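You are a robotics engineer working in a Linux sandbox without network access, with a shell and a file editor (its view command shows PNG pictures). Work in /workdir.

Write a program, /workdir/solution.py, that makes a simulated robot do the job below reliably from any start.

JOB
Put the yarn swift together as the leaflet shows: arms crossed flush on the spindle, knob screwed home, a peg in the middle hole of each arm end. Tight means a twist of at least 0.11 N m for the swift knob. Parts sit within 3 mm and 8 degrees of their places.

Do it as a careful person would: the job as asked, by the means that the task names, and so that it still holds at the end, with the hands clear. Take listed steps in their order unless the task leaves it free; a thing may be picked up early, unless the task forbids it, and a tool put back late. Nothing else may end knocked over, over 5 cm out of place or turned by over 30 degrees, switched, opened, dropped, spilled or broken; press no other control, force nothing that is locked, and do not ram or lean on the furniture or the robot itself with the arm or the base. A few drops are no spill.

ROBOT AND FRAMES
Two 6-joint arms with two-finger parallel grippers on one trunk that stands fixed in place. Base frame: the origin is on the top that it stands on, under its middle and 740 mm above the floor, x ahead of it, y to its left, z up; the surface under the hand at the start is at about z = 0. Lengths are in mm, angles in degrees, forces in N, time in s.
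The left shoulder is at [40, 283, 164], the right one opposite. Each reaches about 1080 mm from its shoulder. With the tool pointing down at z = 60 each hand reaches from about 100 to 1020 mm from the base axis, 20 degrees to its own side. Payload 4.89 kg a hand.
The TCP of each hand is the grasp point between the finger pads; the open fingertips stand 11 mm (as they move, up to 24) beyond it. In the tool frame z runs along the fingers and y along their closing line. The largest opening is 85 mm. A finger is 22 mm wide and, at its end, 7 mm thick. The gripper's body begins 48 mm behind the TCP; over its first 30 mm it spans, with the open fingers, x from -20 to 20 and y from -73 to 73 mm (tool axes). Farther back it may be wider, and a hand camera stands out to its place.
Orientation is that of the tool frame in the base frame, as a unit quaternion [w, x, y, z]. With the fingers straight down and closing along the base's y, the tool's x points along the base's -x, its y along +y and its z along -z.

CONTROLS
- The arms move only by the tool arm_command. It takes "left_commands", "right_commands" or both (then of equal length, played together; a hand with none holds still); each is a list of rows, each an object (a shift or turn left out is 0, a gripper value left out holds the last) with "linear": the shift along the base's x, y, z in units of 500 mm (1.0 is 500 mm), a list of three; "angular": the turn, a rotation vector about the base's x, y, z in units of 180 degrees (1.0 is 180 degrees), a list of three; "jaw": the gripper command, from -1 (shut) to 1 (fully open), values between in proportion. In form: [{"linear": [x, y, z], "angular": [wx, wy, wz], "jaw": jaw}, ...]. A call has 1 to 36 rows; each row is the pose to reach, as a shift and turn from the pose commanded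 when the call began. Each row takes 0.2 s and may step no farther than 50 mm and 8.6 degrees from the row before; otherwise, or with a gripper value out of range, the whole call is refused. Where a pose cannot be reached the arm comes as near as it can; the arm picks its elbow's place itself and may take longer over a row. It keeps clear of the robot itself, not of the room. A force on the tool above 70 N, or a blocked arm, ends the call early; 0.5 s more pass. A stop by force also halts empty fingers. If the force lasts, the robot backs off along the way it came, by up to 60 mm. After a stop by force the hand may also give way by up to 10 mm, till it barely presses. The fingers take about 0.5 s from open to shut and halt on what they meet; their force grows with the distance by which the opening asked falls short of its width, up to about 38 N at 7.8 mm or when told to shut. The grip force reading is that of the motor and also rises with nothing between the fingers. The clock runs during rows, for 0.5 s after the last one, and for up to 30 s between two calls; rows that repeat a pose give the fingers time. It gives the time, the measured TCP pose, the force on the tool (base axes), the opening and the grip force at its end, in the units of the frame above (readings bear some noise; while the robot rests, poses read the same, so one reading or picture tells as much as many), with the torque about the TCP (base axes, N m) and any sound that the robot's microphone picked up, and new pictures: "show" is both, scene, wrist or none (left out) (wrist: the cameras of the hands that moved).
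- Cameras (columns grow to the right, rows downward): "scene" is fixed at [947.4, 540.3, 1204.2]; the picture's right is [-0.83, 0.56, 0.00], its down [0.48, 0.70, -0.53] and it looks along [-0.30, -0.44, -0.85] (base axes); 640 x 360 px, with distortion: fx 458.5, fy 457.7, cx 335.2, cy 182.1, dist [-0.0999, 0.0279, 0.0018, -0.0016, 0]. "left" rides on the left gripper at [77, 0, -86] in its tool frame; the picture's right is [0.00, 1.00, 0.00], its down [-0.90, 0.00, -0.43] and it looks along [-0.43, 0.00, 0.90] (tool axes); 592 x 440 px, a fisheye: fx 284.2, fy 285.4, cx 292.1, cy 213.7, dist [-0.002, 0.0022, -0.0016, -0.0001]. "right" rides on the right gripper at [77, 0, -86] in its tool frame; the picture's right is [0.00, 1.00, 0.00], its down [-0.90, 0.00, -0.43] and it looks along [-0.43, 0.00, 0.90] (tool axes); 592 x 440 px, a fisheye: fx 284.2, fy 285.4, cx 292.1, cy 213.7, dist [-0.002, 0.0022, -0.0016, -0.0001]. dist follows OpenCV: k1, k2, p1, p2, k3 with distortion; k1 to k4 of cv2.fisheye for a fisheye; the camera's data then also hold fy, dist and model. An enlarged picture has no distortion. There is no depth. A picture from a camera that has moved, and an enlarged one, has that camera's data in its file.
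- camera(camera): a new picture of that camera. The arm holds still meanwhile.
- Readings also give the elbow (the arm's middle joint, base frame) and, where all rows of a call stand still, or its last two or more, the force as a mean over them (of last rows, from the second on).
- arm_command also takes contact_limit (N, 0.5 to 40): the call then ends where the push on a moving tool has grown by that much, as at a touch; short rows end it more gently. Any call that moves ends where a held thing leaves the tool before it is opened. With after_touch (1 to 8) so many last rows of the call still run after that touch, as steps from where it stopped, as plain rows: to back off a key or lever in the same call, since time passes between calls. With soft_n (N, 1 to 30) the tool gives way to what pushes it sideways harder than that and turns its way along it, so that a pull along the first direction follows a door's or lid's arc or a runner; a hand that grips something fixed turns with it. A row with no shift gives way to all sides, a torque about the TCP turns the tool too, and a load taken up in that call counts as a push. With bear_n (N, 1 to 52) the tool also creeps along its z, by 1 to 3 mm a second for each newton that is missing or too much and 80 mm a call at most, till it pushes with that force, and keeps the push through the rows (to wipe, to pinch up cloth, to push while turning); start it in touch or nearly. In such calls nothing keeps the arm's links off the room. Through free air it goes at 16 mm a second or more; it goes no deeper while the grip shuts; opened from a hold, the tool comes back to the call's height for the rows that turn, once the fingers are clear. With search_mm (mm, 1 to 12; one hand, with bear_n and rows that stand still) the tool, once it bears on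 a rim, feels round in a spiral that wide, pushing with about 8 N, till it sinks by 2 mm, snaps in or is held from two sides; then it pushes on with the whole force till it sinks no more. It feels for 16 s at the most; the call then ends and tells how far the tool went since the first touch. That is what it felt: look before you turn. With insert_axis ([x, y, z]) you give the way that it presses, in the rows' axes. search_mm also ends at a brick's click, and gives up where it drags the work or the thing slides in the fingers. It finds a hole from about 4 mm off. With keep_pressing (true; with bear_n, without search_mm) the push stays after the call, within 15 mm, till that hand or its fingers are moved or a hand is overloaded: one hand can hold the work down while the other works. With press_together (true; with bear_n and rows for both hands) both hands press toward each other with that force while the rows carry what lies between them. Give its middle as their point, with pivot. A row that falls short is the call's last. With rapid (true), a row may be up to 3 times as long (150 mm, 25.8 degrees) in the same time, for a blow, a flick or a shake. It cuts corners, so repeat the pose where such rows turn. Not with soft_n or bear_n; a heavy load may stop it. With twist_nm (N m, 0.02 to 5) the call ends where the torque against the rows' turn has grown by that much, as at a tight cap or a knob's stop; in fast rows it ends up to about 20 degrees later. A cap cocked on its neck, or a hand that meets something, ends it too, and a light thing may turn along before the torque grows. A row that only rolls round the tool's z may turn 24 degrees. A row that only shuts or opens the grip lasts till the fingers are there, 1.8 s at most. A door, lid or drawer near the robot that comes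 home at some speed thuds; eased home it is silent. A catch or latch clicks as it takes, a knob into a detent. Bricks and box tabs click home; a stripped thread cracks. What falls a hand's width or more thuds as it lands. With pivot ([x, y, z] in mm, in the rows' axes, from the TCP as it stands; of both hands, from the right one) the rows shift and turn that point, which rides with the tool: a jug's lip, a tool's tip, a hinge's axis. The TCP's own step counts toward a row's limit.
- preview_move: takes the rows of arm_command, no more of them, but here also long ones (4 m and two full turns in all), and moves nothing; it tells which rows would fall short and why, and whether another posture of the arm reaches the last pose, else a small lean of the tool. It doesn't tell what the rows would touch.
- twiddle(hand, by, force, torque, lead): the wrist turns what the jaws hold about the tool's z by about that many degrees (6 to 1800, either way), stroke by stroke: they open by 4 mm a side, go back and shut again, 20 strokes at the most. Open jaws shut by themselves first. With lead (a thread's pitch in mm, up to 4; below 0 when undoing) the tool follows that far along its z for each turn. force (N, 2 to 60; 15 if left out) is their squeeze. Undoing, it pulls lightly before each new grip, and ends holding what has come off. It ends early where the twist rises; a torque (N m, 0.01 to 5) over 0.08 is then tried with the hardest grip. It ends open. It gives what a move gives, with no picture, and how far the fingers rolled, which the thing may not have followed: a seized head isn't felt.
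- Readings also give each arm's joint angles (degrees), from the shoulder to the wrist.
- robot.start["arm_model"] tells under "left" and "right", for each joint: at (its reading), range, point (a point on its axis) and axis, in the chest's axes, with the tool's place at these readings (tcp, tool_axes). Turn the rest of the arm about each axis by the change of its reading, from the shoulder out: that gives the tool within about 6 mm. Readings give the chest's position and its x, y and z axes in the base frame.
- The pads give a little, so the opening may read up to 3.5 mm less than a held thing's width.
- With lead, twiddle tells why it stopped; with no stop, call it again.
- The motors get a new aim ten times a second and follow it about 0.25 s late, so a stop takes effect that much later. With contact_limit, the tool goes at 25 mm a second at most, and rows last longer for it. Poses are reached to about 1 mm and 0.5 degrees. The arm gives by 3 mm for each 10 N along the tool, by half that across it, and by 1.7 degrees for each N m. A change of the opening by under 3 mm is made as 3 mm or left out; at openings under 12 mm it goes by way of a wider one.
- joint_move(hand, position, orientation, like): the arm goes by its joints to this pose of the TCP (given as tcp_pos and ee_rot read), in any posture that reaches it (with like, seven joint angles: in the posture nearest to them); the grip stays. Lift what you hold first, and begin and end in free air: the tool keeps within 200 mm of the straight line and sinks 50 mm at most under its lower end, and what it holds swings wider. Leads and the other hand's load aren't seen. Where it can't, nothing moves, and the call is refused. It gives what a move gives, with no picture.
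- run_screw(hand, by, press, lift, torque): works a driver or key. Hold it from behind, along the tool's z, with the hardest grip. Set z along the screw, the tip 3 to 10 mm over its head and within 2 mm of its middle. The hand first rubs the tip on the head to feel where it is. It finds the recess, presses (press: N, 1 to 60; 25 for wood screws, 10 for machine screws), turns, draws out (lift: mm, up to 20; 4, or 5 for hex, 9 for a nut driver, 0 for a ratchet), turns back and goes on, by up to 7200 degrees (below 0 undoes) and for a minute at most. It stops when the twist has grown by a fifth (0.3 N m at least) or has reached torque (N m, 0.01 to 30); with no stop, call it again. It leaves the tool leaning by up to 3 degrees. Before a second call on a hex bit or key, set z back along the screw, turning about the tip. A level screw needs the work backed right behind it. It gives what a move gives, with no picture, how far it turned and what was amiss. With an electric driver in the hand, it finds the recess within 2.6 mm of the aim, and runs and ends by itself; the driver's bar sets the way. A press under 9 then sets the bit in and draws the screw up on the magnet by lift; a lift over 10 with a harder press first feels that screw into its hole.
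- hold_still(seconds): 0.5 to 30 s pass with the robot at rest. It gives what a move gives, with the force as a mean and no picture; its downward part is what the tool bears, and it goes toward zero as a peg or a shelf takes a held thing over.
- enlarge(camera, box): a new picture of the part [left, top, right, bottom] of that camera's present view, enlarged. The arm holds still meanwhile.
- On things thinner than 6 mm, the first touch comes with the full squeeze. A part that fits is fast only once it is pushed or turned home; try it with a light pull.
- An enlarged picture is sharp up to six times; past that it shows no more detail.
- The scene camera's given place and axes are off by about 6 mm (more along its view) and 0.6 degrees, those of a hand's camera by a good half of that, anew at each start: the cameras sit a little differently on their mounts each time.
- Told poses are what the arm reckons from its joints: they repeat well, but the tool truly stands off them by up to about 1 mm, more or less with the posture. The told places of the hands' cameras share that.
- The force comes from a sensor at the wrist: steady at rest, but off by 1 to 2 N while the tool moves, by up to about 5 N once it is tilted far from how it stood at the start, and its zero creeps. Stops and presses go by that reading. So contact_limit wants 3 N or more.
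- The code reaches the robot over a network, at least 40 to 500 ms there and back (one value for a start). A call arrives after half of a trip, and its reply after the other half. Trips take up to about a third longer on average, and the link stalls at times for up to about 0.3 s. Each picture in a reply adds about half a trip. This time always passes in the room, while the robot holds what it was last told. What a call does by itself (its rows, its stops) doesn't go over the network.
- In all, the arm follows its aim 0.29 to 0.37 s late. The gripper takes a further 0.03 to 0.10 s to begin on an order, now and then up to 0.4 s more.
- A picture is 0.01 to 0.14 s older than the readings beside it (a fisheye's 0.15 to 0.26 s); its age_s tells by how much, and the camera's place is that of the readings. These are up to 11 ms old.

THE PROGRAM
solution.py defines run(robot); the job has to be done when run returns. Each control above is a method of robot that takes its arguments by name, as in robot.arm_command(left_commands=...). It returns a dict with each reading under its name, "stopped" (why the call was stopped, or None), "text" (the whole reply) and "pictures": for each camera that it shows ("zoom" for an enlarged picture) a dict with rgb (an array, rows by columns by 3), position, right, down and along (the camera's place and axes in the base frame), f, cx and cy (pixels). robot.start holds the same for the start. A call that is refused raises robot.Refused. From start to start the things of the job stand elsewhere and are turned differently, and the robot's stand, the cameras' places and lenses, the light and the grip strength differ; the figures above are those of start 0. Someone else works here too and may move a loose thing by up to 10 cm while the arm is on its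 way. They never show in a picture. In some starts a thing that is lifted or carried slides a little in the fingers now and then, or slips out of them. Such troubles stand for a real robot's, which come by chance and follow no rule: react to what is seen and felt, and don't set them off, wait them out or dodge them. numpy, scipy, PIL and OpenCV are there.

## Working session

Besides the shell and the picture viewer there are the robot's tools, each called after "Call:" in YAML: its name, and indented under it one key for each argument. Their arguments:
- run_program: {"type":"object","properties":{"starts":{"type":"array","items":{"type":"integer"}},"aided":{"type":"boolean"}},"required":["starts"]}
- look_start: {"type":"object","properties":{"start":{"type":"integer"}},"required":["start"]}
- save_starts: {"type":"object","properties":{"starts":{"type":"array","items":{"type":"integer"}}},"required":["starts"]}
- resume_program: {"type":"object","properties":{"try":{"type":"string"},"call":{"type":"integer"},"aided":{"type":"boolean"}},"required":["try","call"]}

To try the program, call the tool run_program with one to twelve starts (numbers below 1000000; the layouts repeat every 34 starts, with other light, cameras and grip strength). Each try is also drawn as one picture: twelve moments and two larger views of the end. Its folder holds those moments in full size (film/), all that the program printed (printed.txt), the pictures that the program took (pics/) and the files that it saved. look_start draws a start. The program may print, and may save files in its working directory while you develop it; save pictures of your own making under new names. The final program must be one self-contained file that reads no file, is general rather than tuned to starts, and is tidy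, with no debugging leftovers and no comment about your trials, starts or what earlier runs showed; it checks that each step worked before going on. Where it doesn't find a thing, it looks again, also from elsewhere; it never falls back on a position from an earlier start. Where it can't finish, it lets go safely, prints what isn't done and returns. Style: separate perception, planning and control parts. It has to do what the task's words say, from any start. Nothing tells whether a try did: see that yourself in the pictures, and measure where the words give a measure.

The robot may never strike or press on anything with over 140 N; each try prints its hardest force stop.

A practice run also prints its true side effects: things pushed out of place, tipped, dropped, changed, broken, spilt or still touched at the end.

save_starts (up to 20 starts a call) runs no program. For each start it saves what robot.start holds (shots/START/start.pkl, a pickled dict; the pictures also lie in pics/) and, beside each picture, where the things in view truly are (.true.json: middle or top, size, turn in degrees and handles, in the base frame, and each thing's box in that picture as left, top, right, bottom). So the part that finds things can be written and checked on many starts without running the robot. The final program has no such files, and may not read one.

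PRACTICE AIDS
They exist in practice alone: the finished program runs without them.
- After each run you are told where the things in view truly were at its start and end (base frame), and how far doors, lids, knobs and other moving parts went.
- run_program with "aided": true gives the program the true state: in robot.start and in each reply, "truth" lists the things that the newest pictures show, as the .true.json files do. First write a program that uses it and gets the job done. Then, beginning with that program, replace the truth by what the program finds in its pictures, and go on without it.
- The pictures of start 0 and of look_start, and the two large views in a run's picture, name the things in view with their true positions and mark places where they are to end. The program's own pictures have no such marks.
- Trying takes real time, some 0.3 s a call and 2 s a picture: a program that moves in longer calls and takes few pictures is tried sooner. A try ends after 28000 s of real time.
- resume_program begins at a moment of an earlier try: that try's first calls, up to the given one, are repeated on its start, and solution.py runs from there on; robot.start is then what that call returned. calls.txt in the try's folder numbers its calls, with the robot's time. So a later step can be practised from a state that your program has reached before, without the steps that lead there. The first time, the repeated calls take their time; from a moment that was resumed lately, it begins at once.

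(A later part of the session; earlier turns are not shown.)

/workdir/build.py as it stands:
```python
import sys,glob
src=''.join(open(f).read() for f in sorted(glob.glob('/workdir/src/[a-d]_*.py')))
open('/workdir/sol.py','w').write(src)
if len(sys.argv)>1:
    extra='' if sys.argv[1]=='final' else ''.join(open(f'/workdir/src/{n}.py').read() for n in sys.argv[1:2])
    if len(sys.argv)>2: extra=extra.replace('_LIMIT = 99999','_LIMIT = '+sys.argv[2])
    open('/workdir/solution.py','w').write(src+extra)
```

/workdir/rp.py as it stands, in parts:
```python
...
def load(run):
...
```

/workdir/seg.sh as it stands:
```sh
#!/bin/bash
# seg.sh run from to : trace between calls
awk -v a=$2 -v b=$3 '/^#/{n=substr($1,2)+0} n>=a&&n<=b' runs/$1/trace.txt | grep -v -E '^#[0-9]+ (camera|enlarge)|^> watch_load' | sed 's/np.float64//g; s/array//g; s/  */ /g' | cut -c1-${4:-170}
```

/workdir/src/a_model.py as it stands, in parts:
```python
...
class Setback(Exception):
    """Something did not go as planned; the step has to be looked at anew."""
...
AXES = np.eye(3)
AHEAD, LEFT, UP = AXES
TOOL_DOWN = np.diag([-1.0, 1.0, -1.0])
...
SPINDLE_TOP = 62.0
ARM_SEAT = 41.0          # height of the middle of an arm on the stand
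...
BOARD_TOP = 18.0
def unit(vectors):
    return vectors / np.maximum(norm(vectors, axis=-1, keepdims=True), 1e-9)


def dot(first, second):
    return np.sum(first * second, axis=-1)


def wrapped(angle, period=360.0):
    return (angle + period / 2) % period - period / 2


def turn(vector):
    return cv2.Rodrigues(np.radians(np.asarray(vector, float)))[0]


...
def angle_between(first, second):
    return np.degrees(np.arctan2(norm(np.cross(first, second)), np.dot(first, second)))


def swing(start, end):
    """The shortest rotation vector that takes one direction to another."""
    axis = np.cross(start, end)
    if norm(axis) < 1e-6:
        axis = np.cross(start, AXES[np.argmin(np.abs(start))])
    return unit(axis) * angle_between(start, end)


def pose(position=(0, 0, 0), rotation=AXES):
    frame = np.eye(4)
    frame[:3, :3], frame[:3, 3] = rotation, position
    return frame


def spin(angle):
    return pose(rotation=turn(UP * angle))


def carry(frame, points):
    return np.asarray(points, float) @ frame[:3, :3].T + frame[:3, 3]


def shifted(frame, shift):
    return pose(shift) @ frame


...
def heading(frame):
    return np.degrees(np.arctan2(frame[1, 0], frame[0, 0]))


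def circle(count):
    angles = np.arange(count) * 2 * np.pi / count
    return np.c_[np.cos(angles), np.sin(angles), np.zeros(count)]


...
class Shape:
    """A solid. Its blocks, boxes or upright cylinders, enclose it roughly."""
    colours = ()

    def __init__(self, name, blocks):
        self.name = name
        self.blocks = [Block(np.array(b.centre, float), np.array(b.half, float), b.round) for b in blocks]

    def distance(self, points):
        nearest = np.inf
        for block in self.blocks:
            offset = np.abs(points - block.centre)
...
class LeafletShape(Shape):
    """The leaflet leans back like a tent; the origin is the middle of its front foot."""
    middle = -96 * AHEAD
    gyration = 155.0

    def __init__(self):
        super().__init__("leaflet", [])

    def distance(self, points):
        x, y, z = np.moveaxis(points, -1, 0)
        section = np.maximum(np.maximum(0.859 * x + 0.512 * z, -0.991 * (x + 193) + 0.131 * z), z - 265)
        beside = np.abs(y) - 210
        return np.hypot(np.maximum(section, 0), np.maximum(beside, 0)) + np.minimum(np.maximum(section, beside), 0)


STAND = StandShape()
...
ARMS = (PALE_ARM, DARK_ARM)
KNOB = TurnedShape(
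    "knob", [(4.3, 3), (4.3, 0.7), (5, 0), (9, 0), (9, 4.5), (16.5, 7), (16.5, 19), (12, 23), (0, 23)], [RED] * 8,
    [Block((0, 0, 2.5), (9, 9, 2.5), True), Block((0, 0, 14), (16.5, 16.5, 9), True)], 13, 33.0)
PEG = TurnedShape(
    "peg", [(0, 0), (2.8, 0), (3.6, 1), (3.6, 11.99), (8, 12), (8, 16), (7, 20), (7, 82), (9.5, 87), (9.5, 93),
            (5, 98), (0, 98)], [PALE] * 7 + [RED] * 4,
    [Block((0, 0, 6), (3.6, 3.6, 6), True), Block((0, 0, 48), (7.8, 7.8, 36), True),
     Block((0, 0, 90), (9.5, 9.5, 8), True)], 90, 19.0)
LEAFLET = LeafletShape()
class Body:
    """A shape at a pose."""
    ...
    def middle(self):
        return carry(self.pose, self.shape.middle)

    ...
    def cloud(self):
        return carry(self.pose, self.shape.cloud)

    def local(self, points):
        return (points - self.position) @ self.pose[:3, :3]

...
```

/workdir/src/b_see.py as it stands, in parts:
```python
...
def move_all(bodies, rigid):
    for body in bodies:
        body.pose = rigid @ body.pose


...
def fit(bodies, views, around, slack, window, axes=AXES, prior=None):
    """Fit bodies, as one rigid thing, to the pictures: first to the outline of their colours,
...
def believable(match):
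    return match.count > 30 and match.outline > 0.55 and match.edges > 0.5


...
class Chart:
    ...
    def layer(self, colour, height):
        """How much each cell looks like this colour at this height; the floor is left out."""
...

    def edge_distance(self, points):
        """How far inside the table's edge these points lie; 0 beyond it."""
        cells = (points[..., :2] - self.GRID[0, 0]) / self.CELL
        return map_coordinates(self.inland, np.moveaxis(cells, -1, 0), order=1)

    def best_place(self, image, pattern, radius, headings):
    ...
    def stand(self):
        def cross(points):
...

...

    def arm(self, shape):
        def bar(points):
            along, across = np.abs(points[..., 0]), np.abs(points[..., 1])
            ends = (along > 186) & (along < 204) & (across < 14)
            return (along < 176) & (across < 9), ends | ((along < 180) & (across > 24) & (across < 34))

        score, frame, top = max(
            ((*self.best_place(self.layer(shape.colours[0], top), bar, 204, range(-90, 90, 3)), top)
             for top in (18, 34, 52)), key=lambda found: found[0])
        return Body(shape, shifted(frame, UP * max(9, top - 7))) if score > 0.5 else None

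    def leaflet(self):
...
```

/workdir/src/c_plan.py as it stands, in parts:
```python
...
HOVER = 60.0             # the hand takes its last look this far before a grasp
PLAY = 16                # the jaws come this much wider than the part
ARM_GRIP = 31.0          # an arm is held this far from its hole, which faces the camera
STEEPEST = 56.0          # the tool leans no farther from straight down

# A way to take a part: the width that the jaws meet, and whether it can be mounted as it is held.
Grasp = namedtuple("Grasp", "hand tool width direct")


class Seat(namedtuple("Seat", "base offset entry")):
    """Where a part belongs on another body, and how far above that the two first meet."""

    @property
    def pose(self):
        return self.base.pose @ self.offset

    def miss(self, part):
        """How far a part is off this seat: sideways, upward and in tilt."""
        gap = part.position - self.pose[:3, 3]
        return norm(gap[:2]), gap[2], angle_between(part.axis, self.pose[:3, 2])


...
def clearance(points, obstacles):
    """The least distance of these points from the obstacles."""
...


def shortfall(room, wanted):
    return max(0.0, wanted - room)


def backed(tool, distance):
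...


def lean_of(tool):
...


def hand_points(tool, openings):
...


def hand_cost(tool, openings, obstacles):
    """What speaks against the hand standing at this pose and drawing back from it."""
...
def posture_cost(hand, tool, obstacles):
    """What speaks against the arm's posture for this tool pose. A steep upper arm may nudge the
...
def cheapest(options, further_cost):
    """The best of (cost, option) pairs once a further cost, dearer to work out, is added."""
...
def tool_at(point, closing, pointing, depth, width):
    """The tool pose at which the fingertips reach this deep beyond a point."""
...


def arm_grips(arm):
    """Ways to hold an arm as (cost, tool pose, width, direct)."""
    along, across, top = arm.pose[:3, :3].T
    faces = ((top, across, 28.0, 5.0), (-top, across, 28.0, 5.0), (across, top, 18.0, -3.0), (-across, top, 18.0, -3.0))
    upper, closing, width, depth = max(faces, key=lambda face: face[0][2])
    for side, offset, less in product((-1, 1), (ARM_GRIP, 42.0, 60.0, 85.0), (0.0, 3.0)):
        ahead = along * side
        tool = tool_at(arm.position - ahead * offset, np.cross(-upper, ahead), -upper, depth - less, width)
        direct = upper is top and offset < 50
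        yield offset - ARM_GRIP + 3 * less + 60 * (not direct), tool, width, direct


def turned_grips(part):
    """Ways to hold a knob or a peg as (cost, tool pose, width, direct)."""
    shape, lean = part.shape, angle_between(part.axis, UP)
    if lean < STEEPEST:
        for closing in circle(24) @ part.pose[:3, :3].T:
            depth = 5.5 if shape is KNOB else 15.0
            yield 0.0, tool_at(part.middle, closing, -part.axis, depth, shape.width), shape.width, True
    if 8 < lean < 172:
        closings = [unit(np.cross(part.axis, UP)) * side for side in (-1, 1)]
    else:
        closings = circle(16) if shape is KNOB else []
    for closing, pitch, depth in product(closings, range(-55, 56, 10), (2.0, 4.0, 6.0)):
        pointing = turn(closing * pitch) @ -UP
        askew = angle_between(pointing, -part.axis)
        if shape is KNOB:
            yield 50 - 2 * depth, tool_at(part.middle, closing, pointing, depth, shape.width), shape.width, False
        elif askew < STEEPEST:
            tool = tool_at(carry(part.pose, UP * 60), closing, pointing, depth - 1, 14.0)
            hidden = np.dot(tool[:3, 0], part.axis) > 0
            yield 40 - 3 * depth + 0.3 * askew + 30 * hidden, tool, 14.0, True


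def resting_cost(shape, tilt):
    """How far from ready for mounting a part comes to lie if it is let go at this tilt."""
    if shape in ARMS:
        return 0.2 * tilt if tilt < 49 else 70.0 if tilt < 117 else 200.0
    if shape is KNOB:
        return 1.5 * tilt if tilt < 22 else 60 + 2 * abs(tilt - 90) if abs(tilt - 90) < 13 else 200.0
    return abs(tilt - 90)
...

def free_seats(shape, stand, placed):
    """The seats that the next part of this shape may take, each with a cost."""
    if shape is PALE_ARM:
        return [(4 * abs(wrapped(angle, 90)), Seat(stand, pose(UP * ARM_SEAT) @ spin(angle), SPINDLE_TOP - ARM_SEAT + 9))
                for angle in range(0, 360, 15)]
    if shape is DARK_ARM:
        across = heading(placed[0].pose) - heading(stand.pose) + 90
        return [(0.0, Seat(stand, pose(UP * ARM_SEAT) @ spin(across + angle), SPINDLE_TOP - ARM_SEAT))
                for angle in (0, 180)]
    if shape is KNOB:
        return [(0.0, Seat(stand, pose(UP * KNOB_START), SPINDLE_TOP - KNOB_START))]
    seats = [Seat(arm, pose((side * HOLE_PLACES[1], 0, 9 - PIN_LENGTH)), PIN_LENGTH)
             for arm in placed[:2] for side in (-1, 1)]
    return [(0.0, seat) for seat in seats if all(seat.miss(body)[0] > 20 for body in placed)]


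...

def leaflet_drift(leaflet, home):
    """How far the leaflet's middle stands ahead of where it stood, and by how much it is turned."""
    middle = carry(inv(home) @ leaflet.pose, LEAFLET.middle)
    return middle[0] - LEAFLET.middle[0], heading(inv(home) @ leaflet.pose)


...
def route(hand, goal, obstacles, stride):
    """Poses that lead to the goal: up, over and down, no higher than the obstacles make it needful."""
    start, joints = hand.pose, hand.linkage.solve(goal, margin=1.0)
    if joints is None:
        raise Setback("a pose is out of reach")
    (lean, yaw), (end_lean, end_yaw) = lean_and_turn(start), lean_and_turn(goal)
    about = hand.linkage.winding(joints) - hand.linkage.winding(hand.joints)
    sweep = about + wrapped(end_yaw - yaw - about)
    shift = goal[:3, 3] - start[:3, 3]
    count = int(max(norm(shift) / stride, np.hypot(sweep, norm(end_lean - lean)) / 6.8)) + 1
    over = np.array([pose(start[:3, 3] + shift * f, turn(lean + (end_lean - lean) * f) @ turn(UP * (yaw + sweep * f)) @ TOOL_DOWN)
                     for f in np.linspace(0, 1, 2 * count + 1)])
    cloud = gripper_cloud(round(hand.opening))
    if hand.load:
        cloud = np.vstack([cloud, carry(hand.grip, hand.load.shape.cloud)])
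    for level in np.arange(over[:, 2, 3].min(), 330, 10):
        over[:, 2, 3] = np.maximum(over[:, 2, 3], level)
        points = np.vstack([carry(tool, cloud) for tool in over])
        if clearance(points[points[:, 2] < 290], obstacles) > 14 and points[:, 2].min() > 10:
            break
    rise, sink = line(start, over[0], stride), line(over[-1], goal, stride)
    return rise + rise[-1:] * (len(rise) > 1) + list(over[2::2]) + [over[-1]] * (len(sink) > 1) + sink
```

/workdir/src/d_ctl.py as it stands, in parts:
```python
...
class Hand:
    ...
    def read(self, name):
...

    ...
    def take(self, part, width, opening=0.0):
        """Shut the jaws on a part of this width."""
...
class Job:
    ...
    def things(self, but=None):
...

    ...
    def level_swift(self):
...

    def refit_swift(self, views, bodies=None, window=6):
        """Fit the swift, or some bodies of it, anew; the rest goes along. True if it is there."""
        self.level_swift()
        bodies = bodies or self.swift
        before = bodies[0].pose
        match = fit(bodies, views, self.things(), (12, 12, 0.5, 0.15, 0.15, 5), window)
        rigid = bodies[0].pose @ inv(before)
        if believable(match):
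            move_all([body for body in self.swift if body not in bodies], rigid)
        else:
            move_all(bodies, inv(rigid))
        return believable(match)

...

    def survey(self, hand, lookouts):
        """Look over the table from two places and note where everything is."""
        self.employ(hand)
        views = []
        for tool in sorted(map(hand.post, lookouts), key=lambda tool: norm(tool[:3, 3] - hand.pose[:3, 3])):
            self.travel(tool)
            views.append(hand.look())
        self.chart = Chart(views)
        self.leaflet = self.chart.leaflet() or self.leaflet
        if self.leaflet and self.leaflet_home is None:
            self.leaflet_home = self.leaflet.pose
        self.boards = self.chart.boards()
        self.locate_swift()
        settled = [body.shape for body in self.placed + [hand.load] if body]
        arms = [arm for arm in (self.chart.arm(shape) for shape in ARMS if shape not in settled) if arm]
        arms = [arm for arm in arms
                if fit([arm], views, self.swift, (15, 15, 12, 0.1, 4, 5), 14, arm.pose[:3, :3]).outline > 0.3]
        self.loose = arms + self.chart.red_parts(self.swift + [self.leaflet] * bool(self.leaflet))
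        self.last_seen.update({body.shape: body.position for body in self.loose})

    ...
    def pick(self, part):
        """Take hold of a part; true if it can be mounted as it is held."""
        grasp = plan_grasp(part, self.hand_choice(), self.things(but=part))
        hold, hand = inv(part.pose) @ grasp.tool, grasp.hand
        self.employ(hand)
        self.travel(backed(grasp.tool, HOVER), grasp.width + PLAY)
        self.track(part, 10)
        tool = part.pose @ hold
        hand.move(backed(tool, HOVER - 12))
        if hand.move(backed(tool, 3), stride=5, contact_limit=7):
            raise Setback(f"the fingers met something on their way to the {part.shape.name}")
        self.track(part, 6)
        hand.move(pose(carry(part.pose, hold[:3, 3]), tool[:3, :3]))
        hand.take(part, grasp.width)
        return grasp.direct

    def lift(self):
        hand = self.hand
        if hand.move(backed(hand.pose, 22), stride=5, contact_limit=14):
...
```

```bash
cd /workdir && ./seg.sh 019_start22 41 45 200 | grep '^#'; ./seg.sh 019_start33 347 351 200 | grep '^#'; cat > tmp/q.py <<'E'
import pickle
for run,a,b,key in (('019_start22',42,50,'pale'),('019_start13',73,80,'dark'),('019_start33',348,356,'peg'),('019_start9',79,330,'leaflet')):
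  L=pickle.load(open(f'runs/{run}/rec.pkl','rb'))
  last={}
  for i,(n,k,r) in list(enumerate(L))[a:b]:
    if isinstance(r,dict):
        for t in r.get('truth',[]):
            v=(t['centre'],t['yaw'],t['tilt'])
            if key not in t['name'] or 'board' in t['name']: continue
            if last.get(t['name'])!=v: print(run,i,t['name'],v); last[t['name']]=v
E
python3 tmp/q.py | head -40; cat t6.py; cat runs/019_start9/printed.txt | tail -3
```

```text
#42 t88.6 r n3 [529.3, -346.8, 46.1] j6=8.0 F[0.11, -0.24, 0.22] T[0.07, 0.06, -0.01] w43.9 g0.0 
#43 t90.2 r n3 [529.3, -346.8, 46.3] j6=8.0 F[-0.14, -0.11, 0.96] T[-0.05, -0.01, -0.02] w28.1 g36.6 
#44 t91.8 r n7 [529.6, -346.5, 68.3] j6=8.0 F[0.3, -0.1, -0.4] T[0.0, 0.05, -0.03] w0.0 g28.3 ['stopped in row 6 (right hand): the held thing left the tool; ']
#45 t93.4 r n3 [529.5, -346.4, 68.3] j6=8.0 F[0.28, -0.19, -0.31] T[0.02, 0.05, -0.02] w10.8 g0.1 
#347 t824.9 l n3 [527.6, 277.6, 104.5] j6=0.8 F[0.45, -0.65, 1.03] T[0.11, 0.08, 0.08] w18.7 g26.8 
#348 t827.4 l n7 [527.2, 278.1, 126.0] j6=0.7 F[0.25, 0.04, 0.08] T[-0.01, 0.06, 0.02] w18.7 g26.5 
#350 t831.1 l n15 [533.4, 145.7, 165.8] j6=6.5 F[0.6, -0.1, 0.5] T[-0.01, 0.1, 0.06] w0.0 g20.1 ['stopped in row 10 (left hand): the held thing left the tool; ']
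#351 t832.9 l n3 [533.4, 145.7, 165.8] j6=6.5 F[0.3, 0.3, 0.58] T[-0.02, 0.04, 0.07] w10.8 g0.1 
019_start22 42 pale arm ([500.0, -339.0, 27.0], 164.0, 0)
019_start22 43 pale arm ([500.0, -339.0, 27.0], 165.0, 0)
019_start22 44 pale arm ([494.0, -359.0, 27.0], 159.0, 0)
019_start13 73 dark arm ([511.0, -404.0, 50.0], 170.0, 1)
019_start13 75 dark arm ([512.0, -343.0, 27.0], -169.0, 180)
019_start33 348 swift peg ([375.0, -19.0, 87.0], 6.0, 2)
019_start33 348 swift peg ([452.0, 277.0, 55.0], 91.0, 0)
019_start33 348 swift peg ([472.0, -182.0, 87.0], 87.0, 2)
019_start33 348 swift peg ([526.0, 279.0, 77.0], 92.0, 1)
019_start33 349 swift peg ([375.0, -19.0, 87.0], 6.0, 2)
019_start33 349 swift peg ([452.0, 277.0, 55.0], 91.0, 0)
019_start33 349 swift peg ([472.0, -182.0, 87.0], 87.0, 2)
019_start33 349 swift peg ([526.0, 279.0, 77.0], 92.0, 1)
019_start33 350 swift peg ([375.0, -19.0, 87.0], 6.0, 2)
019_start33 350 swift peg ([452.0, 277.0, 55.0], 91.0, 0)
019_start33 350 swift peg ([472.0, -182.0, 87.0], 87.0, 2)
019_start33 350 swift peg ([518.0, 130.0, 19.0], -153.0, 102)
019_start33 351 swift peg ([375.0, -19.0, 87.0], 6.0, 2)
019_start33 351 swift peg ([452.0, 277.0, 55.0], 91.0, 0)
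019_start33 351 swift peg ([472.0, -182.0, 87.0], 87.0, 2)
019_start33 351 swift peg ([520.0, 134.0, 19.0], -127.0, 103)
019_start33 352 swift peg ([375.0, -19.0, 87.0], 6.0, 2)
019_start33 352 swift peg ([452.0, 277.0, 55.0], 91.0, 0)
019_start33 352 swift peg ([472.0, -182.0, 87.0], 87.0, 2)
019_start33 352 swift peg ([520.0, 134.0, 19.0], -127.0, 103)
019_start33 353 swift peg ([375.0, -19.0, 87.0], 6.0, 2)
019_start33 353 swift peg ([452.0, 277.0, 55.0], 91.0, 0)
019_start33 353 swift peg ([472.0, -182.0, 87.0], 87.0, 2)
019_start33 353 swift peg ([520.0, 134.0, 19.0], -127.0, 103)
019_start33 354 swift peg ([375.0, -19.0, 87.0], 6.0, 2)
019_start33 354 swift peg ([452.0, 277.0, 55.0], 91.0, 0)
019_start33 354 swift peg ([472.0, -182.0, 87.0], 87.0, 2)
019_start33 354 swift peg ([520.0, 134.0, 19.0], -127.0, 103)
019_start33 355 swift peg ([375.0, -19.0, 87.0], 6.0, 2)
019_start33 355 swift peg ([452.0, 277.0, 55.0], 91.0, 0)
019_start33 355 swift peg ([472.0, -182.0, 87.0], 87.0, 2)
019_start33 355 swift peg ([520.0, 134.0, 19.0], -127.0, 103)
019_start9 79 swift leaflet ([207.0, 30.0, 133.0], 113.0, 0)
019_start9 82 swift leaflet ([184.0, 27.0, 133.0], 107.0, 0)
019_start9 83 swift leaflet ([180.0, 28.0, 133.0], 106.0, 0)
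from dv import *
def truth(s):
    T={}
    for c in ['scene','left','right']:
        for t in json.load(open(f'shots/{s}/pics/000_{c}.true.json'))['things']: T[(t['name'],tuple(t['centre']))]=t
    return list(T.values())
class R: pass
def job(s):
    r=R(); r.start=pickle.load(open(f'shots/{s}/start.pkl','rb')); return Job(r)
def pen(hand,p,leaf,yaws=(0,90,-90,170)):
    best=None
    for yaw in yaws:
        j=hand.linkage.solve(pose(p)@spin(yaw)@pose(rotation=TOOL_DOWN))
        if j is None: continue
        sp=hand.linkage.spheres(j); d=leaf.distance(sp[:,:3])-sp[:,3]
        lean=angle_between(sp[3,:3]-sp[0,:3],UP)
        if best is None or d.min()>best[0]: best=(d.min(),lean,d.argmin())
    return best
if __name__=='__main__':
  for s in range(34):
    J=job(s); T=truth(s); lf=[t for k in range(s,140,34) if os.path.exists(f'shots/{k}') for t in truth(k) if 'leaflet' in t['name']]
    if not lf: print(s,'no leaflet'); continue
    lf=lf[0]
    leaf=Body(LEAFLET,pose((*lf['centre'][:2],0))@spin(lf['yaw']-90)@pose((96,0,0)))
    out=[]
    for t in T:
        n=t['name']; c=np.array(t['centre'],float)
        pts={'pale arm':[c+[dx,0,19] for dx in(-31,31)],'dark arm':[c+[dx,0,19] for dx in(-31,31)],'swift knob':[c+[0,0,20]],'swift peg':[c+[0,0,42]],'swift stand':[c+[0,0,29]]}.get(n)
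        if pts is None: continue
        res=[max([r for r in (pen(h,p,leaf) for p in pts) if r],default=None) for h in J.hands]
        if max(r[0] for r in res if r)<3:
            out.append(n.replace('swift ','')[:5]+' '+' '.join('-' if r is None else f'{h}{r[0]:.0f}/{r[1]:.0f}°/{r[2]}' for h,r in zip('LR',res)))
    if out: print(s,[int(x) for x in lf['centre'][:2]],'; '.join(out))
Setback: the swift is no longer where it was
Not done: dark arm, knob, peg, peg, peg, peg
real 894s cpu 63s calls 325 ['0.0] the right upper arm leant on something, up to 5 N chest']
```

```bash
cd /workdir && ./seg.sh 019_start29 48 76 215 | grep -v '^>' | grep -v 'watch_load' | head -60; echo; ./seg.sh 019_start33 138 150 200 | grep -v '^>' | head -30
```

```text
 fit: pale armx1 [558.46 6.08 88.7 ] h79.8 t[-1.2 0.1] o0.88 e0.68 n201
 fit: standx1 [558.72 6.47 -0.31] h80.2 t[-0. -0.1] o0.94 e0.97 n136
#49 t113.4 r n4 [562.5, 35.5, 95.6] j6=-49.8 F[0.48, 0.72, -0.74] T[-0.08, 0.08, 0.02] w27.9 g30.1 
 fit: pale armx1 [558.55 6.42 74.68] h80.6 t[-2.1 0.1] o0.80 e0.69 n198
 fit: standx1 [558.71 6.71 -0.28] h80.2 t[-0. -0.] o0.94 e0.93 n142
#51 t115.5 r n3 [563.2, 34.3, 97.2] j6=-50.1 F[0.09, 0.46, -0.83] T[-0.02, 0.03, 0.0] w27.9 g30.6 
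 fit: pale armx1 [558.96 5.92 75.63] h80.3 t[-0.4 0.3] o0.81 e0.66 n198
 fit: standx1 [558.72 6.9 -0.22] h80.2 t[-0. -0.1] o0.94 e0.94 n142
#53 t117.6 r n3 [562.9, 35.5, 97.6] j6=-50.1 F[0.46, 0.02, 0.33] T[-0.08, 0.04, 0.02] w27.9 g30.8 
 fit: pale armx1 [558.94 7.05 75.64] h80.3 t[-0.5 0.1] o0.84 e0.68 n202
 fit: standx1 [558.66 6.76 -0.23] h80.2 t[-0. -0.] o0.94 e0.94 n141
#55 t123.1 r n20 [563.1, 35.7, 97.4] j6=-49.9 F[-0.74, 0.03, 5.61] T[-0.27, 0.12, -0.02] w27.9 g31.2 
#56 t127.2 r n9 [562.9, 34.1, 86.3] j6=-51.4 F[-0.39, -0.04, 4.51] T[-0.11, 0.06, 0.04] w27.9 g30.9 ['the right tool went : [-0.5, -1.8, -10.8]', 'stopped in row 9 (right hand): it sank and bears again, or is held f
#57 t132.0 r n9 [562.6, 33.1, 66.3] j6=-51.4 F[-0.13, 0.62, 3.34] T[0.03, 0.02, 0.02] w27.9 g30.6 ['the right tool went : [-0.3, -0.9, -20.0]', 'stopped in row 9 (right hand): it sank and bears again, or is held fro
 drive: False miss [1.21 2.16 2.36]
#58 t135.1 r n11 [562.3, 33.3, 99.0] j6=-51.4 F[0.64, 0.34, -0.94] T[-0.02, 0.1, 0.01] w27.9 g30.3 
 fit: pale armx1 [558.56 6.35 76.74] h80.4 t[ 1.3 -0.4] o0.81 e0.70 n201
 fit: standx1 [558.41 7.33 -0.27] h80.2 t[-0. -0.1] o0.95 e0.94 n140
#60 t137.2 r n3 [562.8, 34.5, 97.2] j6=-51.0 F[0.22, 0.47, -1.11] T[-0.03, 0.04, 0.0] w27.9 g31.3 
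 fit: pale armx1 [559.1 7.19 75.72] h80.1 t[ 0.2 -0.2] o0.87 e0.68 n197
 fit: standx1 [558.42 7.5 -0.11] h80.2 t[-0. -0.] o0.94 e0.94 n139
#62 t139.3 r n3 [562.2, 35.2, 96.8] j6=-50.9 F[0.58, 0.51, -0.94] T[-0.01, 0.06, 0.04] w27.9 g30.7 
 fit: pale armx1 [557.92 7.27 74.6 ] h80.6 t[-2.6 0.7] o0.83 e0.80 n228
 fit: standx1 [558.21 7.46 -0.3 ] h80.2 t[-0. -0.] o0.94 e0.96 n132
#64 t141.3 r n3 [562.1, 34.2, 98.8] j6=-51.0 F[0.61, 0.3, -1.2] T[-0.03, 0.09, 0.02] w27.9 g30.0 
 fit: pale armx1 [558.29 7.72 76.16] h79.9 t[ 1.2 -0.5] o0.82 e0.70 n206
 fit: standx1 [558.41 7.51 -0.24] h80.2 t[-0. -0.1] o0.94 e0.93 n138
#66 t143.4 r n3 [562.2, 34.4, 96.4] j6=-51.3 F[0.57, -0.14, -1.1] T[0.05, 0.06, 0.02] w27.9 g30.2 
 fit: pale armx1 [558.5 7.21 74.56] h80.4 t[-0. -0.] o0.81 e0.74 n206
 fit: standx1 [558.38 7.33 -0.29] h80.2 t[-0. -0.] o0.95 e0.94 n137
#68 t148.8 r n20 [562.2, 34.4, 84.9] j6=-51.2 F[-0.69, -0.12, 4.08] T[-0.2, 0.11, -0.03] w27.9 g30.8 
#69 t153.1 r n9 [562.5, 33.8, 66.0] j6=-52.3 F[-0.45, 0.04, 3.3] T[-0.04, 0.09, 0.0] w27.9 g30.7 ['the right tool went : [0.1, -0.5, -18.9]', 'stopped in row 9 (right hand): it sank and bears again, or is held from 
#70 t170.6 r n9 [558.7, 33.7, 64.2] j6=-52.2 F[0.27, -0.29, 5.82] T[-0.12, 0.16, 0.15] w27.9 g30.7 ['the right tool went : [-3.7, -0.1, -1.7]']
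 drive: True miss [2.83 0.72 2. ]
#71 t172.0 r n3 [558.3, 34.2, 64.3] j6=-52.1 F[2.13, -3.11, 2.53] T[-0.12, 0.11, 0.09] w27.9 g30.3 
#72 t173.5 r n3 [557.7, 34.4, 64.1] j6=-52.1 F[3.19, -0.21, 0.01] T[-0.02, 0.11, 0.11] w27.9 g30.2 
#73 t175.2 r n3 [557.5, 34.3, 63.5] j6=-52.1 F[1.24, 0.71, -0.07] T[-0.09, 0.13, 0.04] w39.1 g0.0 
#74 t177.5 r n7 [555.6, 29.1, 108.3] j6=-52.5 F[0.44, 0.29, 0.22] T[-0.07, 0.09, 0.03] w39.1 g0.1 
 fit: standx1 [554.55 8.33 -0.1 ] h77.9 t[-0. -0.] o0.95 e0.98 n238
 fit: pale armx1 [554.37 8.37 41.45] h81.2 t[ 1.2 -1.3] o0.78 e0.74 n368
 accept: True
#76 t182.4 r n17 [464.9, -50.3, 399.7] j6=28.1 F[0.1, 0.11, 0.5] T[-0.04, 0.05, 0.0] w39.1 g0.0 

#138 t317.4 l n3 [503.2, -53.6, 86.0] j6=160.5 F[1.63, -0.75, 0.62] T[0.16, 0.18, 0.05] w32.9 g16.1 
#139 t319.0 l n3 [503.2, -53.6, 86.0] j6=160.5 F[0.6, 0.01, 4.97] T[0.16, 0.27, 0.03] w32.9 g14.8 
#140 t320.7 l n20 [503.0, -53.7, 86.0] j6=145.2 F[0.7, 0.0, 1.0] T[0.03, 0.09, 0.03] w32.9 g15.8 ['stopped in row 3 (left hand): the torque grew by the amount asked; ']
#141 t322.5 l n3 [502.9, -53.8, 85.9] j6=145.2 F[0.17, -0.12, 0.61] T[0.03, 0.01, 0.06] w43.7 g0.0 
#142 t324.1 l n3 [502.9, -53.8, 85.9] j6=145.2 F[0.16, -0.17, 0.55] T[0.07, 0.0, 0.06] w43.7 g0.1 
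 fit: knobx1 [502.96 -52.68 58.5 ] h79.9 t[-0.1 -0.1] o0.79 e0.98 n166
#144 t326.5 l n3 [503.1, -52.3, 88.8] j6=145.1 F[0.29, -0.55, 0.08] T[0.09, 0.02, 0.04] w43.7 g0.1 
#145 t328.3 l n3 [502.8, -52.4, 88.9] j6=145.1 F[-1.18, -1.11, 0.46] T[0.06, 0.01, 0.0] w32.9 g26.9 
#146 t330.7 l n7 [502.8, -52.4, 88.9] j6=167.7 F[0.99, -0.55, -0.15] T[0.14, 0.14, 0.04] w32.9 g26.9 
! screw_home: the knob binds before it is home
! mount: the knob binds before it is home
#147 t332.5 l n3 [502.8, -52.4, 88.9] j6=167.7 F[1.04, -0.56, -0.12] T[0.17, 0.15, 0.03] w43.7 g0.1 
#148 t335.1 l n8 [502.6, -52.9, 133.7] j6=167.8 F[0.95, -0.37, -0.27] T[0.08, 0.2, 0.03] w43.7 g0.0 
#149 t340.9 l n24 [420.5, 130.6, 330.1] j6=22.0 F[0.55, -0.31, 0.51] T[0.11, 0.11, 0.04] w43.7 g0.0 
```

```bash
cd /workdir && mkdir -p old && cp -r src old/src019 && cat > tmp/ed.py <<'E'
import re
def sub(fn, a, b, count=1):
    s=open(fn).read()
    assert s.count(a)>=1, (fn, a[:60])
    assert count!=1 or s.count(a)==1, ('multi', fn, a[:60])
    open(fn,'w').write(s.replace(a,b))
def between(fn, start, end, new):
    s=open(fn).read()
    assert s.count(start)==1, ('start', s.count(start), start)
    i=s.index(start); j=s.index(end, i+len(start)) if end else len(s)
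    open(fn,'w').write(s[:i]+new+s[j:])
A,B,C,D,H=['/workdir/src/'+n for n in ('a_model.py','b_see.py','c_plan.py','d_ctl.py','hook.py')]
E
cat > tmp/e1.py <<'E'
from ed import *
sub(A,'''    """A solid. Its blocks, boxes or upright cylinders, enclose it roughly."""
    colours = ()
''','''    """A solid. Its blocks, boxes or upright cylinders, enclose it roughly; a passing hand keeps
    the berth from it."""
    colours = ()
    berth = 14.0
''')
sub(A,'''    gyration = 155.0
''','''    gyration = 155.0
    berth = 32.0
''')
sub(B,'''    def edge_distance(self, points):
        """How far inside the table's edge these points lie; 0 beyond it."""
        cells = (points[..., :2] - self.GRID[0, 0]) / self.CELL
        return map_coordinates(self.inland, np.moveaxis(cells, -1, 0), order=1)
''','''    def read(self, image, points):
        cells = (points[..., :2] - self.GRID[0, 0]) / self.CELL
        return map_coordinates(image, np.moveaxis(cells, -1, 0), order=1)

    def edge_distance(self, points):
        """How far inside the table's edge these points lie; 0 beyond it."""
        return self.read(self.inland, points)
''')
sub(B,'''    def arm(self, shape):
''','''    def cross_heading(self, stand, shapes):
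        """Which way the first of these arms points on the stand, up to half a turn."""
        ends = np.array(list(product(np.r_[-172:-119:8, 120:173:8], (-10, 0, 10), [0])))
        points = np.array([carry(pose(stand.position) @ spin(angle), ends) for angle in range(180)])
        scores = [self.read(self.layer(shape.colours[0], ARM_SEAT + 6), points).mean(axis=1) for shape in shapes]
        return np.argmax(sum(np.roll(score, 90 * i) for i, score in enumerate(scores)))

    def arm(self, shape):
''')

sub(C,'''PLAY = 16                # the jaws come this much wider than the part
''','''PLAYS = (16, 8)          # the jaws come this much wider than the part, with ample and with scant room
''')
sub(C,'''# A way to take a part: the width that the jaws meet, and whether it can be mounted as it is held.
Grasp = namedtuple("Grasp", "hand tool width direct")
''','''# A way to take a part: the width that the jaws meet, the opening that they come with, and whether
# the part can be mounted as it is held.
Grasp = namedtuple("Grasp", "hand tool width opening direct")
''')
between(C,'def arm_grips(arm):','def free_seats(', '''def arm_grips(arm):
    """Ways to hold an arm as (cost, tool pose, width, direct). One that lies upside down is best
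    held well off its middle, which leaves the fingers room to roll it over at the edge of a board."""
    along, across, top = arm.pose[:3, :3].T
    faces = ((top, across, 28.0, 5.0), (-top, across, 28.0, 5.0), (across, top, 18.0, -3.0), (-across, top, 18.0, -3.0))
    upper, closing, width, depth = max(faces, key=lambda face: face[0][2])
    best = 75.0 if np.dot(upper, top) < -0.5 else ARM_GRIP
    for side, offset, less in product((-1, 1), (ARM_GRIP, 42.0, 60.0, 75.0, 90.0), (0.0, 3.0)):
        ahead = along * side
        tool = tool_at(arm.position - ahead * offset, np.cross(-upper, ahead), -upper, depth - less, width)
        direct = upper is top and offset < 50
        yield abs(offset - best) + 3 * less + 60 * (not direct), tool, width, direct


def turned_grips(part):
    """Ways to hold a knob or a peg as (cost, tool pose, width, direct)."""
    shape, lean = part.shape, angle_between(part.axis, UP)
    if lean < STEEPEST:
        for closing in circle(24) @ part.pose[:3, :3].T:
            depth = 5.5 if shape is KNOB else 15.0
            yield 0.0, tool_at(part.middle, closing, -part.axis, depth, shape.width), shape.width, True
    if 8 < lean < 172:
        closings = [unit(np.cross(part.axis, UP)) * side for side in (-1, 1)]
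    else:
        closings = circle(16) if shape is KNOB else []
    for closing, pitch, depth in product(closings, range(-55, 56, 10), (2.0, 4.0, 6.0)):
        pointing = turn(closing * pitch) @ -UP
        askew = angle_between(pointing, -part.axis)
        if shape is KNOB:
            yield 50 - 2 * depth, tool_at(part.middle, closing, pointing, depth, shape.width), shape.width, False
            continue
        for height in (34, 47, 60, 70):
            tool = tool_at(carry(part.pose, UP * height), closing, pointing, depth - 1, 14.0)
            direct, hidden = askew < STEEPEST and height > 50, np.dot(tool[:3, 0], part.axis) > 0
            cost = 40 - 3 * depth + 0.5 * abs(height - 60)
            yield cost + (0.3 * askew + 30 * hidden if direct else 90), tool, 14.0, direct


def resting_cost(shape, tilt, drop):
    """How far from ready for mounting a part comes to lie if it is let go at this tilt and height.
    An arm rolls back as it drops off the lower finger."""
    if shape in ARMS:
        tilt = tilt + 2 * drop
        return np.select([tilt < 50, tilt < 119], [0.2 * tilt, 70 + 2 * shortfall(112, tilt) + 2 * shortfall(tilt, 112)], 400) + 4 * drop
    if shape is KNOB:
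        return (1.5 * tilt if tilt < 22 else 60 + 2 * abs(tilt - 90) if abs(tilt - 90) < 13 else 200.0) + 4 * drop
    return abs(tilt - 90) + 4 * drop


def resting_holds(shape, grip, width):
    """The best ways to hold a part on a level top, its middle over the origin. The grip is the
    part's pose in the tool frame."""
    holds = []
    for lean in range(-69, 70, 3):
        tool = pose(rotation=TOOL_DOWN @ turn((AHEAD if shape in ARMS else LEFT) * lean))
        if shape in ARMS:
            along = (tool @ grip)[:3, 0]
            tool = pose(rotation=turn(swing(along, along * [1, 1, 0]))) @ tool
        part = Body(shape, tool @ grip)
        tool = shifted(tool, -np.r_[part.middle[:2], part.cloud[:, 2].min()])
        sag = shortfall(hand_points(tool, (width, width + 11))[:, 2].min(), 1.2)
        tilt = angle_between(part.axis, UP)
        cost = resting_cost(shape, tilt, shortfall(BOARD_TOP * (shape in ARMS), sag)) + 0.05 * abs(lean) + 0.1 * sag
        holds.append(Hold(cost, tool, tilt, sag))
    return sorted(holds, key=lambda hold: hold.cost)[:3]


def plan_grasp(part, hands, obstacles):
    """The best grasp of a part; hands maps each hand to the cost of choosing it."""
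    def further_cost(grasp):
        cost = hand_cost(grasp.tool, (grasp.width, grasp.opening), obstacles)
        for back in (0, HOVER):
            cost += posture_cost(grasp.hand, backed(grasp.tool, back), obstacles) / 2 if cost < np.inf else 0
        if cost < np.inf and not grasp.direct:
            cost += resting_holds(part.shape, inv(grasp.tool) @ part.pose, grasp.width)[0].cost
        return cost

    grips = arm_grips(part) if part.shape in ARMS else turned_grips(part)
    grasp = cheapest([(cost + 0.2 * lean_of(tool) + extra + 5 * (PLAYS[0] - play), Grasp(hand, tool, width, width + play, direct))
                      for (cost, tool, width, direct), (hand, extra), play in product(grips, hands.items(), PLAYS)
                      if lean_of(tool) <= STEEPEST], further_cost)
    if grasp is None:
        raise NoRoom(f"there is no room to take the {part.shape.name}")
    return grasp


def plan_rest(hand, chart, obstacles):
    """A tool pose for putting the load down on a free patch of the table or of a board. Fingers that
    reach lower than the load have to stand beside the board, or else the load drops the last bit."""
    shape, openings = hand.load.shape, (hand.opening, hand.opening + 11)
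    boards = [body for body in obstacles if body.shape.name == "board"]
    others = [body for body in obstacles if body not in boards]
    spots = chart.GRID[::5, ::5].reshape(-1, 2) @ AXES[:2]
    spots = spots[chart.edge_distance(spots) > 70]
    footing = -footprint_distance(boards, spots)
    on_board = footing > (60 if shape is PEG else 22)
    options = []
    for hold, angle in product(resting_holds(shape, hand.grip, hand.opening), range(0, 360, 15)):
        tool = spin(angle) @ hold.tool
        outline = spots[:, None] + carry(tool @ hand.grip, shape.cloud[::7]) * [1, 1, 0]
        points = hand_points(tool, openings)
        low = points[points[:, 2] < max(1.2, points[:, 2].min() + 1)][::3]
        overhang = footprint_distance(boards, spots[:, None] + low).min(axis=1) * on_board
        drop = np.where(overhang > 8, shortfall(BOARD_TOP, hold.sag), hold.sag)
        room = np.min([body.distance(outline + 14 * UP).min(axis=1) for body in others], axis=0)
        room = np.minimum(room, np.where(on_board, 50, footprint_distance(boards, outline).min(axis=1) + 12))
        inland = chart.edge_distance(outline).min(axis=1)
        costs = (resting_cost(shape, hold.tilt, drop) + norm(spots - hand.load.middle, axis=1) / 12
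                 + abs(wrapped(heading(tool) - heading(hand.pose))) / 15 + shortfall(room, 65)
                 + 0.5 * shortfall(inland, 80 if shape in ARMS else 120)
                 + (drop < hold.sag) * (shortfall(overhang, 22) + shortfall(footing, 35)))
        costs[(room < 28) | (inland < 25)] = np.inf
        options += [(costs[i], shifted(tool, spots[i] + UP * (drop[i] + BOARD_TOP * on_board[i]))) for i in np.argsort(costs)[:8]]
    tool = cheapest(options, lambda tool: hand_cost(tool, openings, obstacles) + posture_cost(hand, tool, obstacles))
    if tool is None:
        raise Setback(f"there is no room to put the {shape.name} down")
    return tool


''')
sub(C,'''
class Seat(''','''# A way to hold a part on a level top: the part's tilt, and how far the hand then reaches below it.
Hold = namedtuple("Hold", "cost tool tilt sag")


class NoRoom(Setback):
    """A part lies so close to other things that the fingers cannot get round it."""


class Seat(''')
sub(C,'''Grasp = namedtuple("Grasp", "hand tool width opening direct")

# A way''','''Grasp = namedtuple("Grasp", "hand tool width opening direct")
# A way''')
sub(C,'''def shortfall(room, wanted):
    return max(0.0, wanted - room)
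''','''def footprint_distance(boards, points):
    """How far outside the boards these points lie, seen from above; below 0 inside one."""
    gaps = [(np.abs(board.local(points)) - board.shape.blocks[0].half)[..., :2].max(axis=-1) for board in boards]
    return np.min(gaps + [np.full(points.shape[:-1], 99.0)], axis=0)


def shortfall(room, wanted):
    return np.maximum(0.0, wanted - room)
''')
sub(C,'''70 + 2 * shortfall(112, tilt) + 2 * shortfall(tilt, 112)]''','''70 + 3 * shortfall(110, tilt)]''')
sub(C,'''        across = heading(placed[0].pose) - heading(stand.pose) + 90
        return [(0.0, Seat(stand, pose(UP * ARM_SEAT) @ spin(across + angle), SPINDLE_TOP - ARM_SEAT))
                for angle in (0, 180)]
''','''        return [(0.0, Seat(placed[0], spin(angle), SPINDLE_TOP - ARM_SEAT)) for angle in (-90, 90)]
''')
sub(C,'''        if clearance(points[points[:, 2] < 290], obstacles) > 14 and points[:, 2].min() > 10:
''','''        low = points[points[:, 2] < 300]
        if all(clearance(low, [body]) > body.shape.berth for body in obstacles) and points[:, 2].min() > 10:
''')
sub(C,'''def leaflet_drift(''','''def nudged(leaflet, hand):
    """Where the leaflet stands after the arm, in its present posture, has pushed it ahead."""
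    spheres = hand.linkage.spheres(hand.joints)
    places = (Body(LEAFLET, leaflet.pose @ pose(AHEAD * push)) for push in range(0, 80, 4))
    return next((place.pose for place in places if (place.distance(spheres[:, :3]) > spheres[:, 3]).all()), leaflet.pose)


def leaflet_drift(''')

between(D,'    def refit_swift(','    def survey(','''    def fit_swift(self, bodies, views, window):
        """Fit the swift or a part of it. The arms spin freely, so that their cross may have turned."""
        slack = (12, 12, 0.5, 0.15, 0.15, 5)
        match = fit(bodies, views, self.things(), slack, window)
        if len(bodies) > 1 and match.outline < 0.85:
            for group in (self.placed, [self.stand]):
                fit(group, views, self.things(), (0.01, 0.01, 0.01, 0.01, 0.01, 8), 2 * window)
            match = fit(bodies, views, self.things(), slack, 3)
        return match

    def refit_swift(self, views, bodies=None, window=6):
        """Fit the swift, or some bodies of it, anew; the rest goes along. True if it is there."""
        self.level_swift()
        bodies = bodies or self.swift
        before = {body: body.pose for body in self.swift}
        there = believable(self.fit_swift(bodies, views, window))
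        move_all([body for body in self.swift if body not in bodies], bodies[0].pose @ inv(before[bodies[0]]))
        for body in () if there else self.swift:
            body.pose = before[body]
        return there

    def locate_swift(self):
        frame = self.chart.stand()
        if frame is None:
            raise Setback("the stand is not in sight")
        self.stand = self.stand or Body(STAND, frame)
        frame = frame @ spin(90 * round(wrapped(heading(self.stand.pose) - heading(frame)) / 90))
        move_all(self.swift, frame @ inv(self.stand.pose))
        if self.placed:
            turned = self.chart.cross_heading(self.stand, ARMS[:len(self.placed)]) - heading(self.placed[0].pose)
            move_all(self.placed, frame @ spin(wrapped(turned, 180)) @ inv(frame))
            fit(self.placed, self.chart.views, [self.stand], (0.01, 0.01, 0.01, 0.01, 0.01, 8), 12)
            fit([self.stand], self.chart.views, self.placed, (0.01, 0.01, 0.01, 0.01, 0.01, 8), 12)
        self.fit_swift(self.swift, self.chart.views, 12)
        self.level_swift()

''')
sub(D,'''        self.boards = self.chart.boards()
''','''        self.boards, self.loose = self.chart.boards(), []
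''')
sub(D,'''grasp.width + PLAY)''','''grasp.opening)''')
sub(D,'''        hand.take(part, grasp.width)
        return grasp.direct
''','''        hand.take(part, grasp.width)
        if self.leaflet:
            self.leaflet.pose = nudged(self.leaflet, hand)
        return grasp.direct
''')
E
cd tmp && python3 e1.py && cd .. && python3 build.py && python3 -c "import sol"
```

```text
(no output)
```

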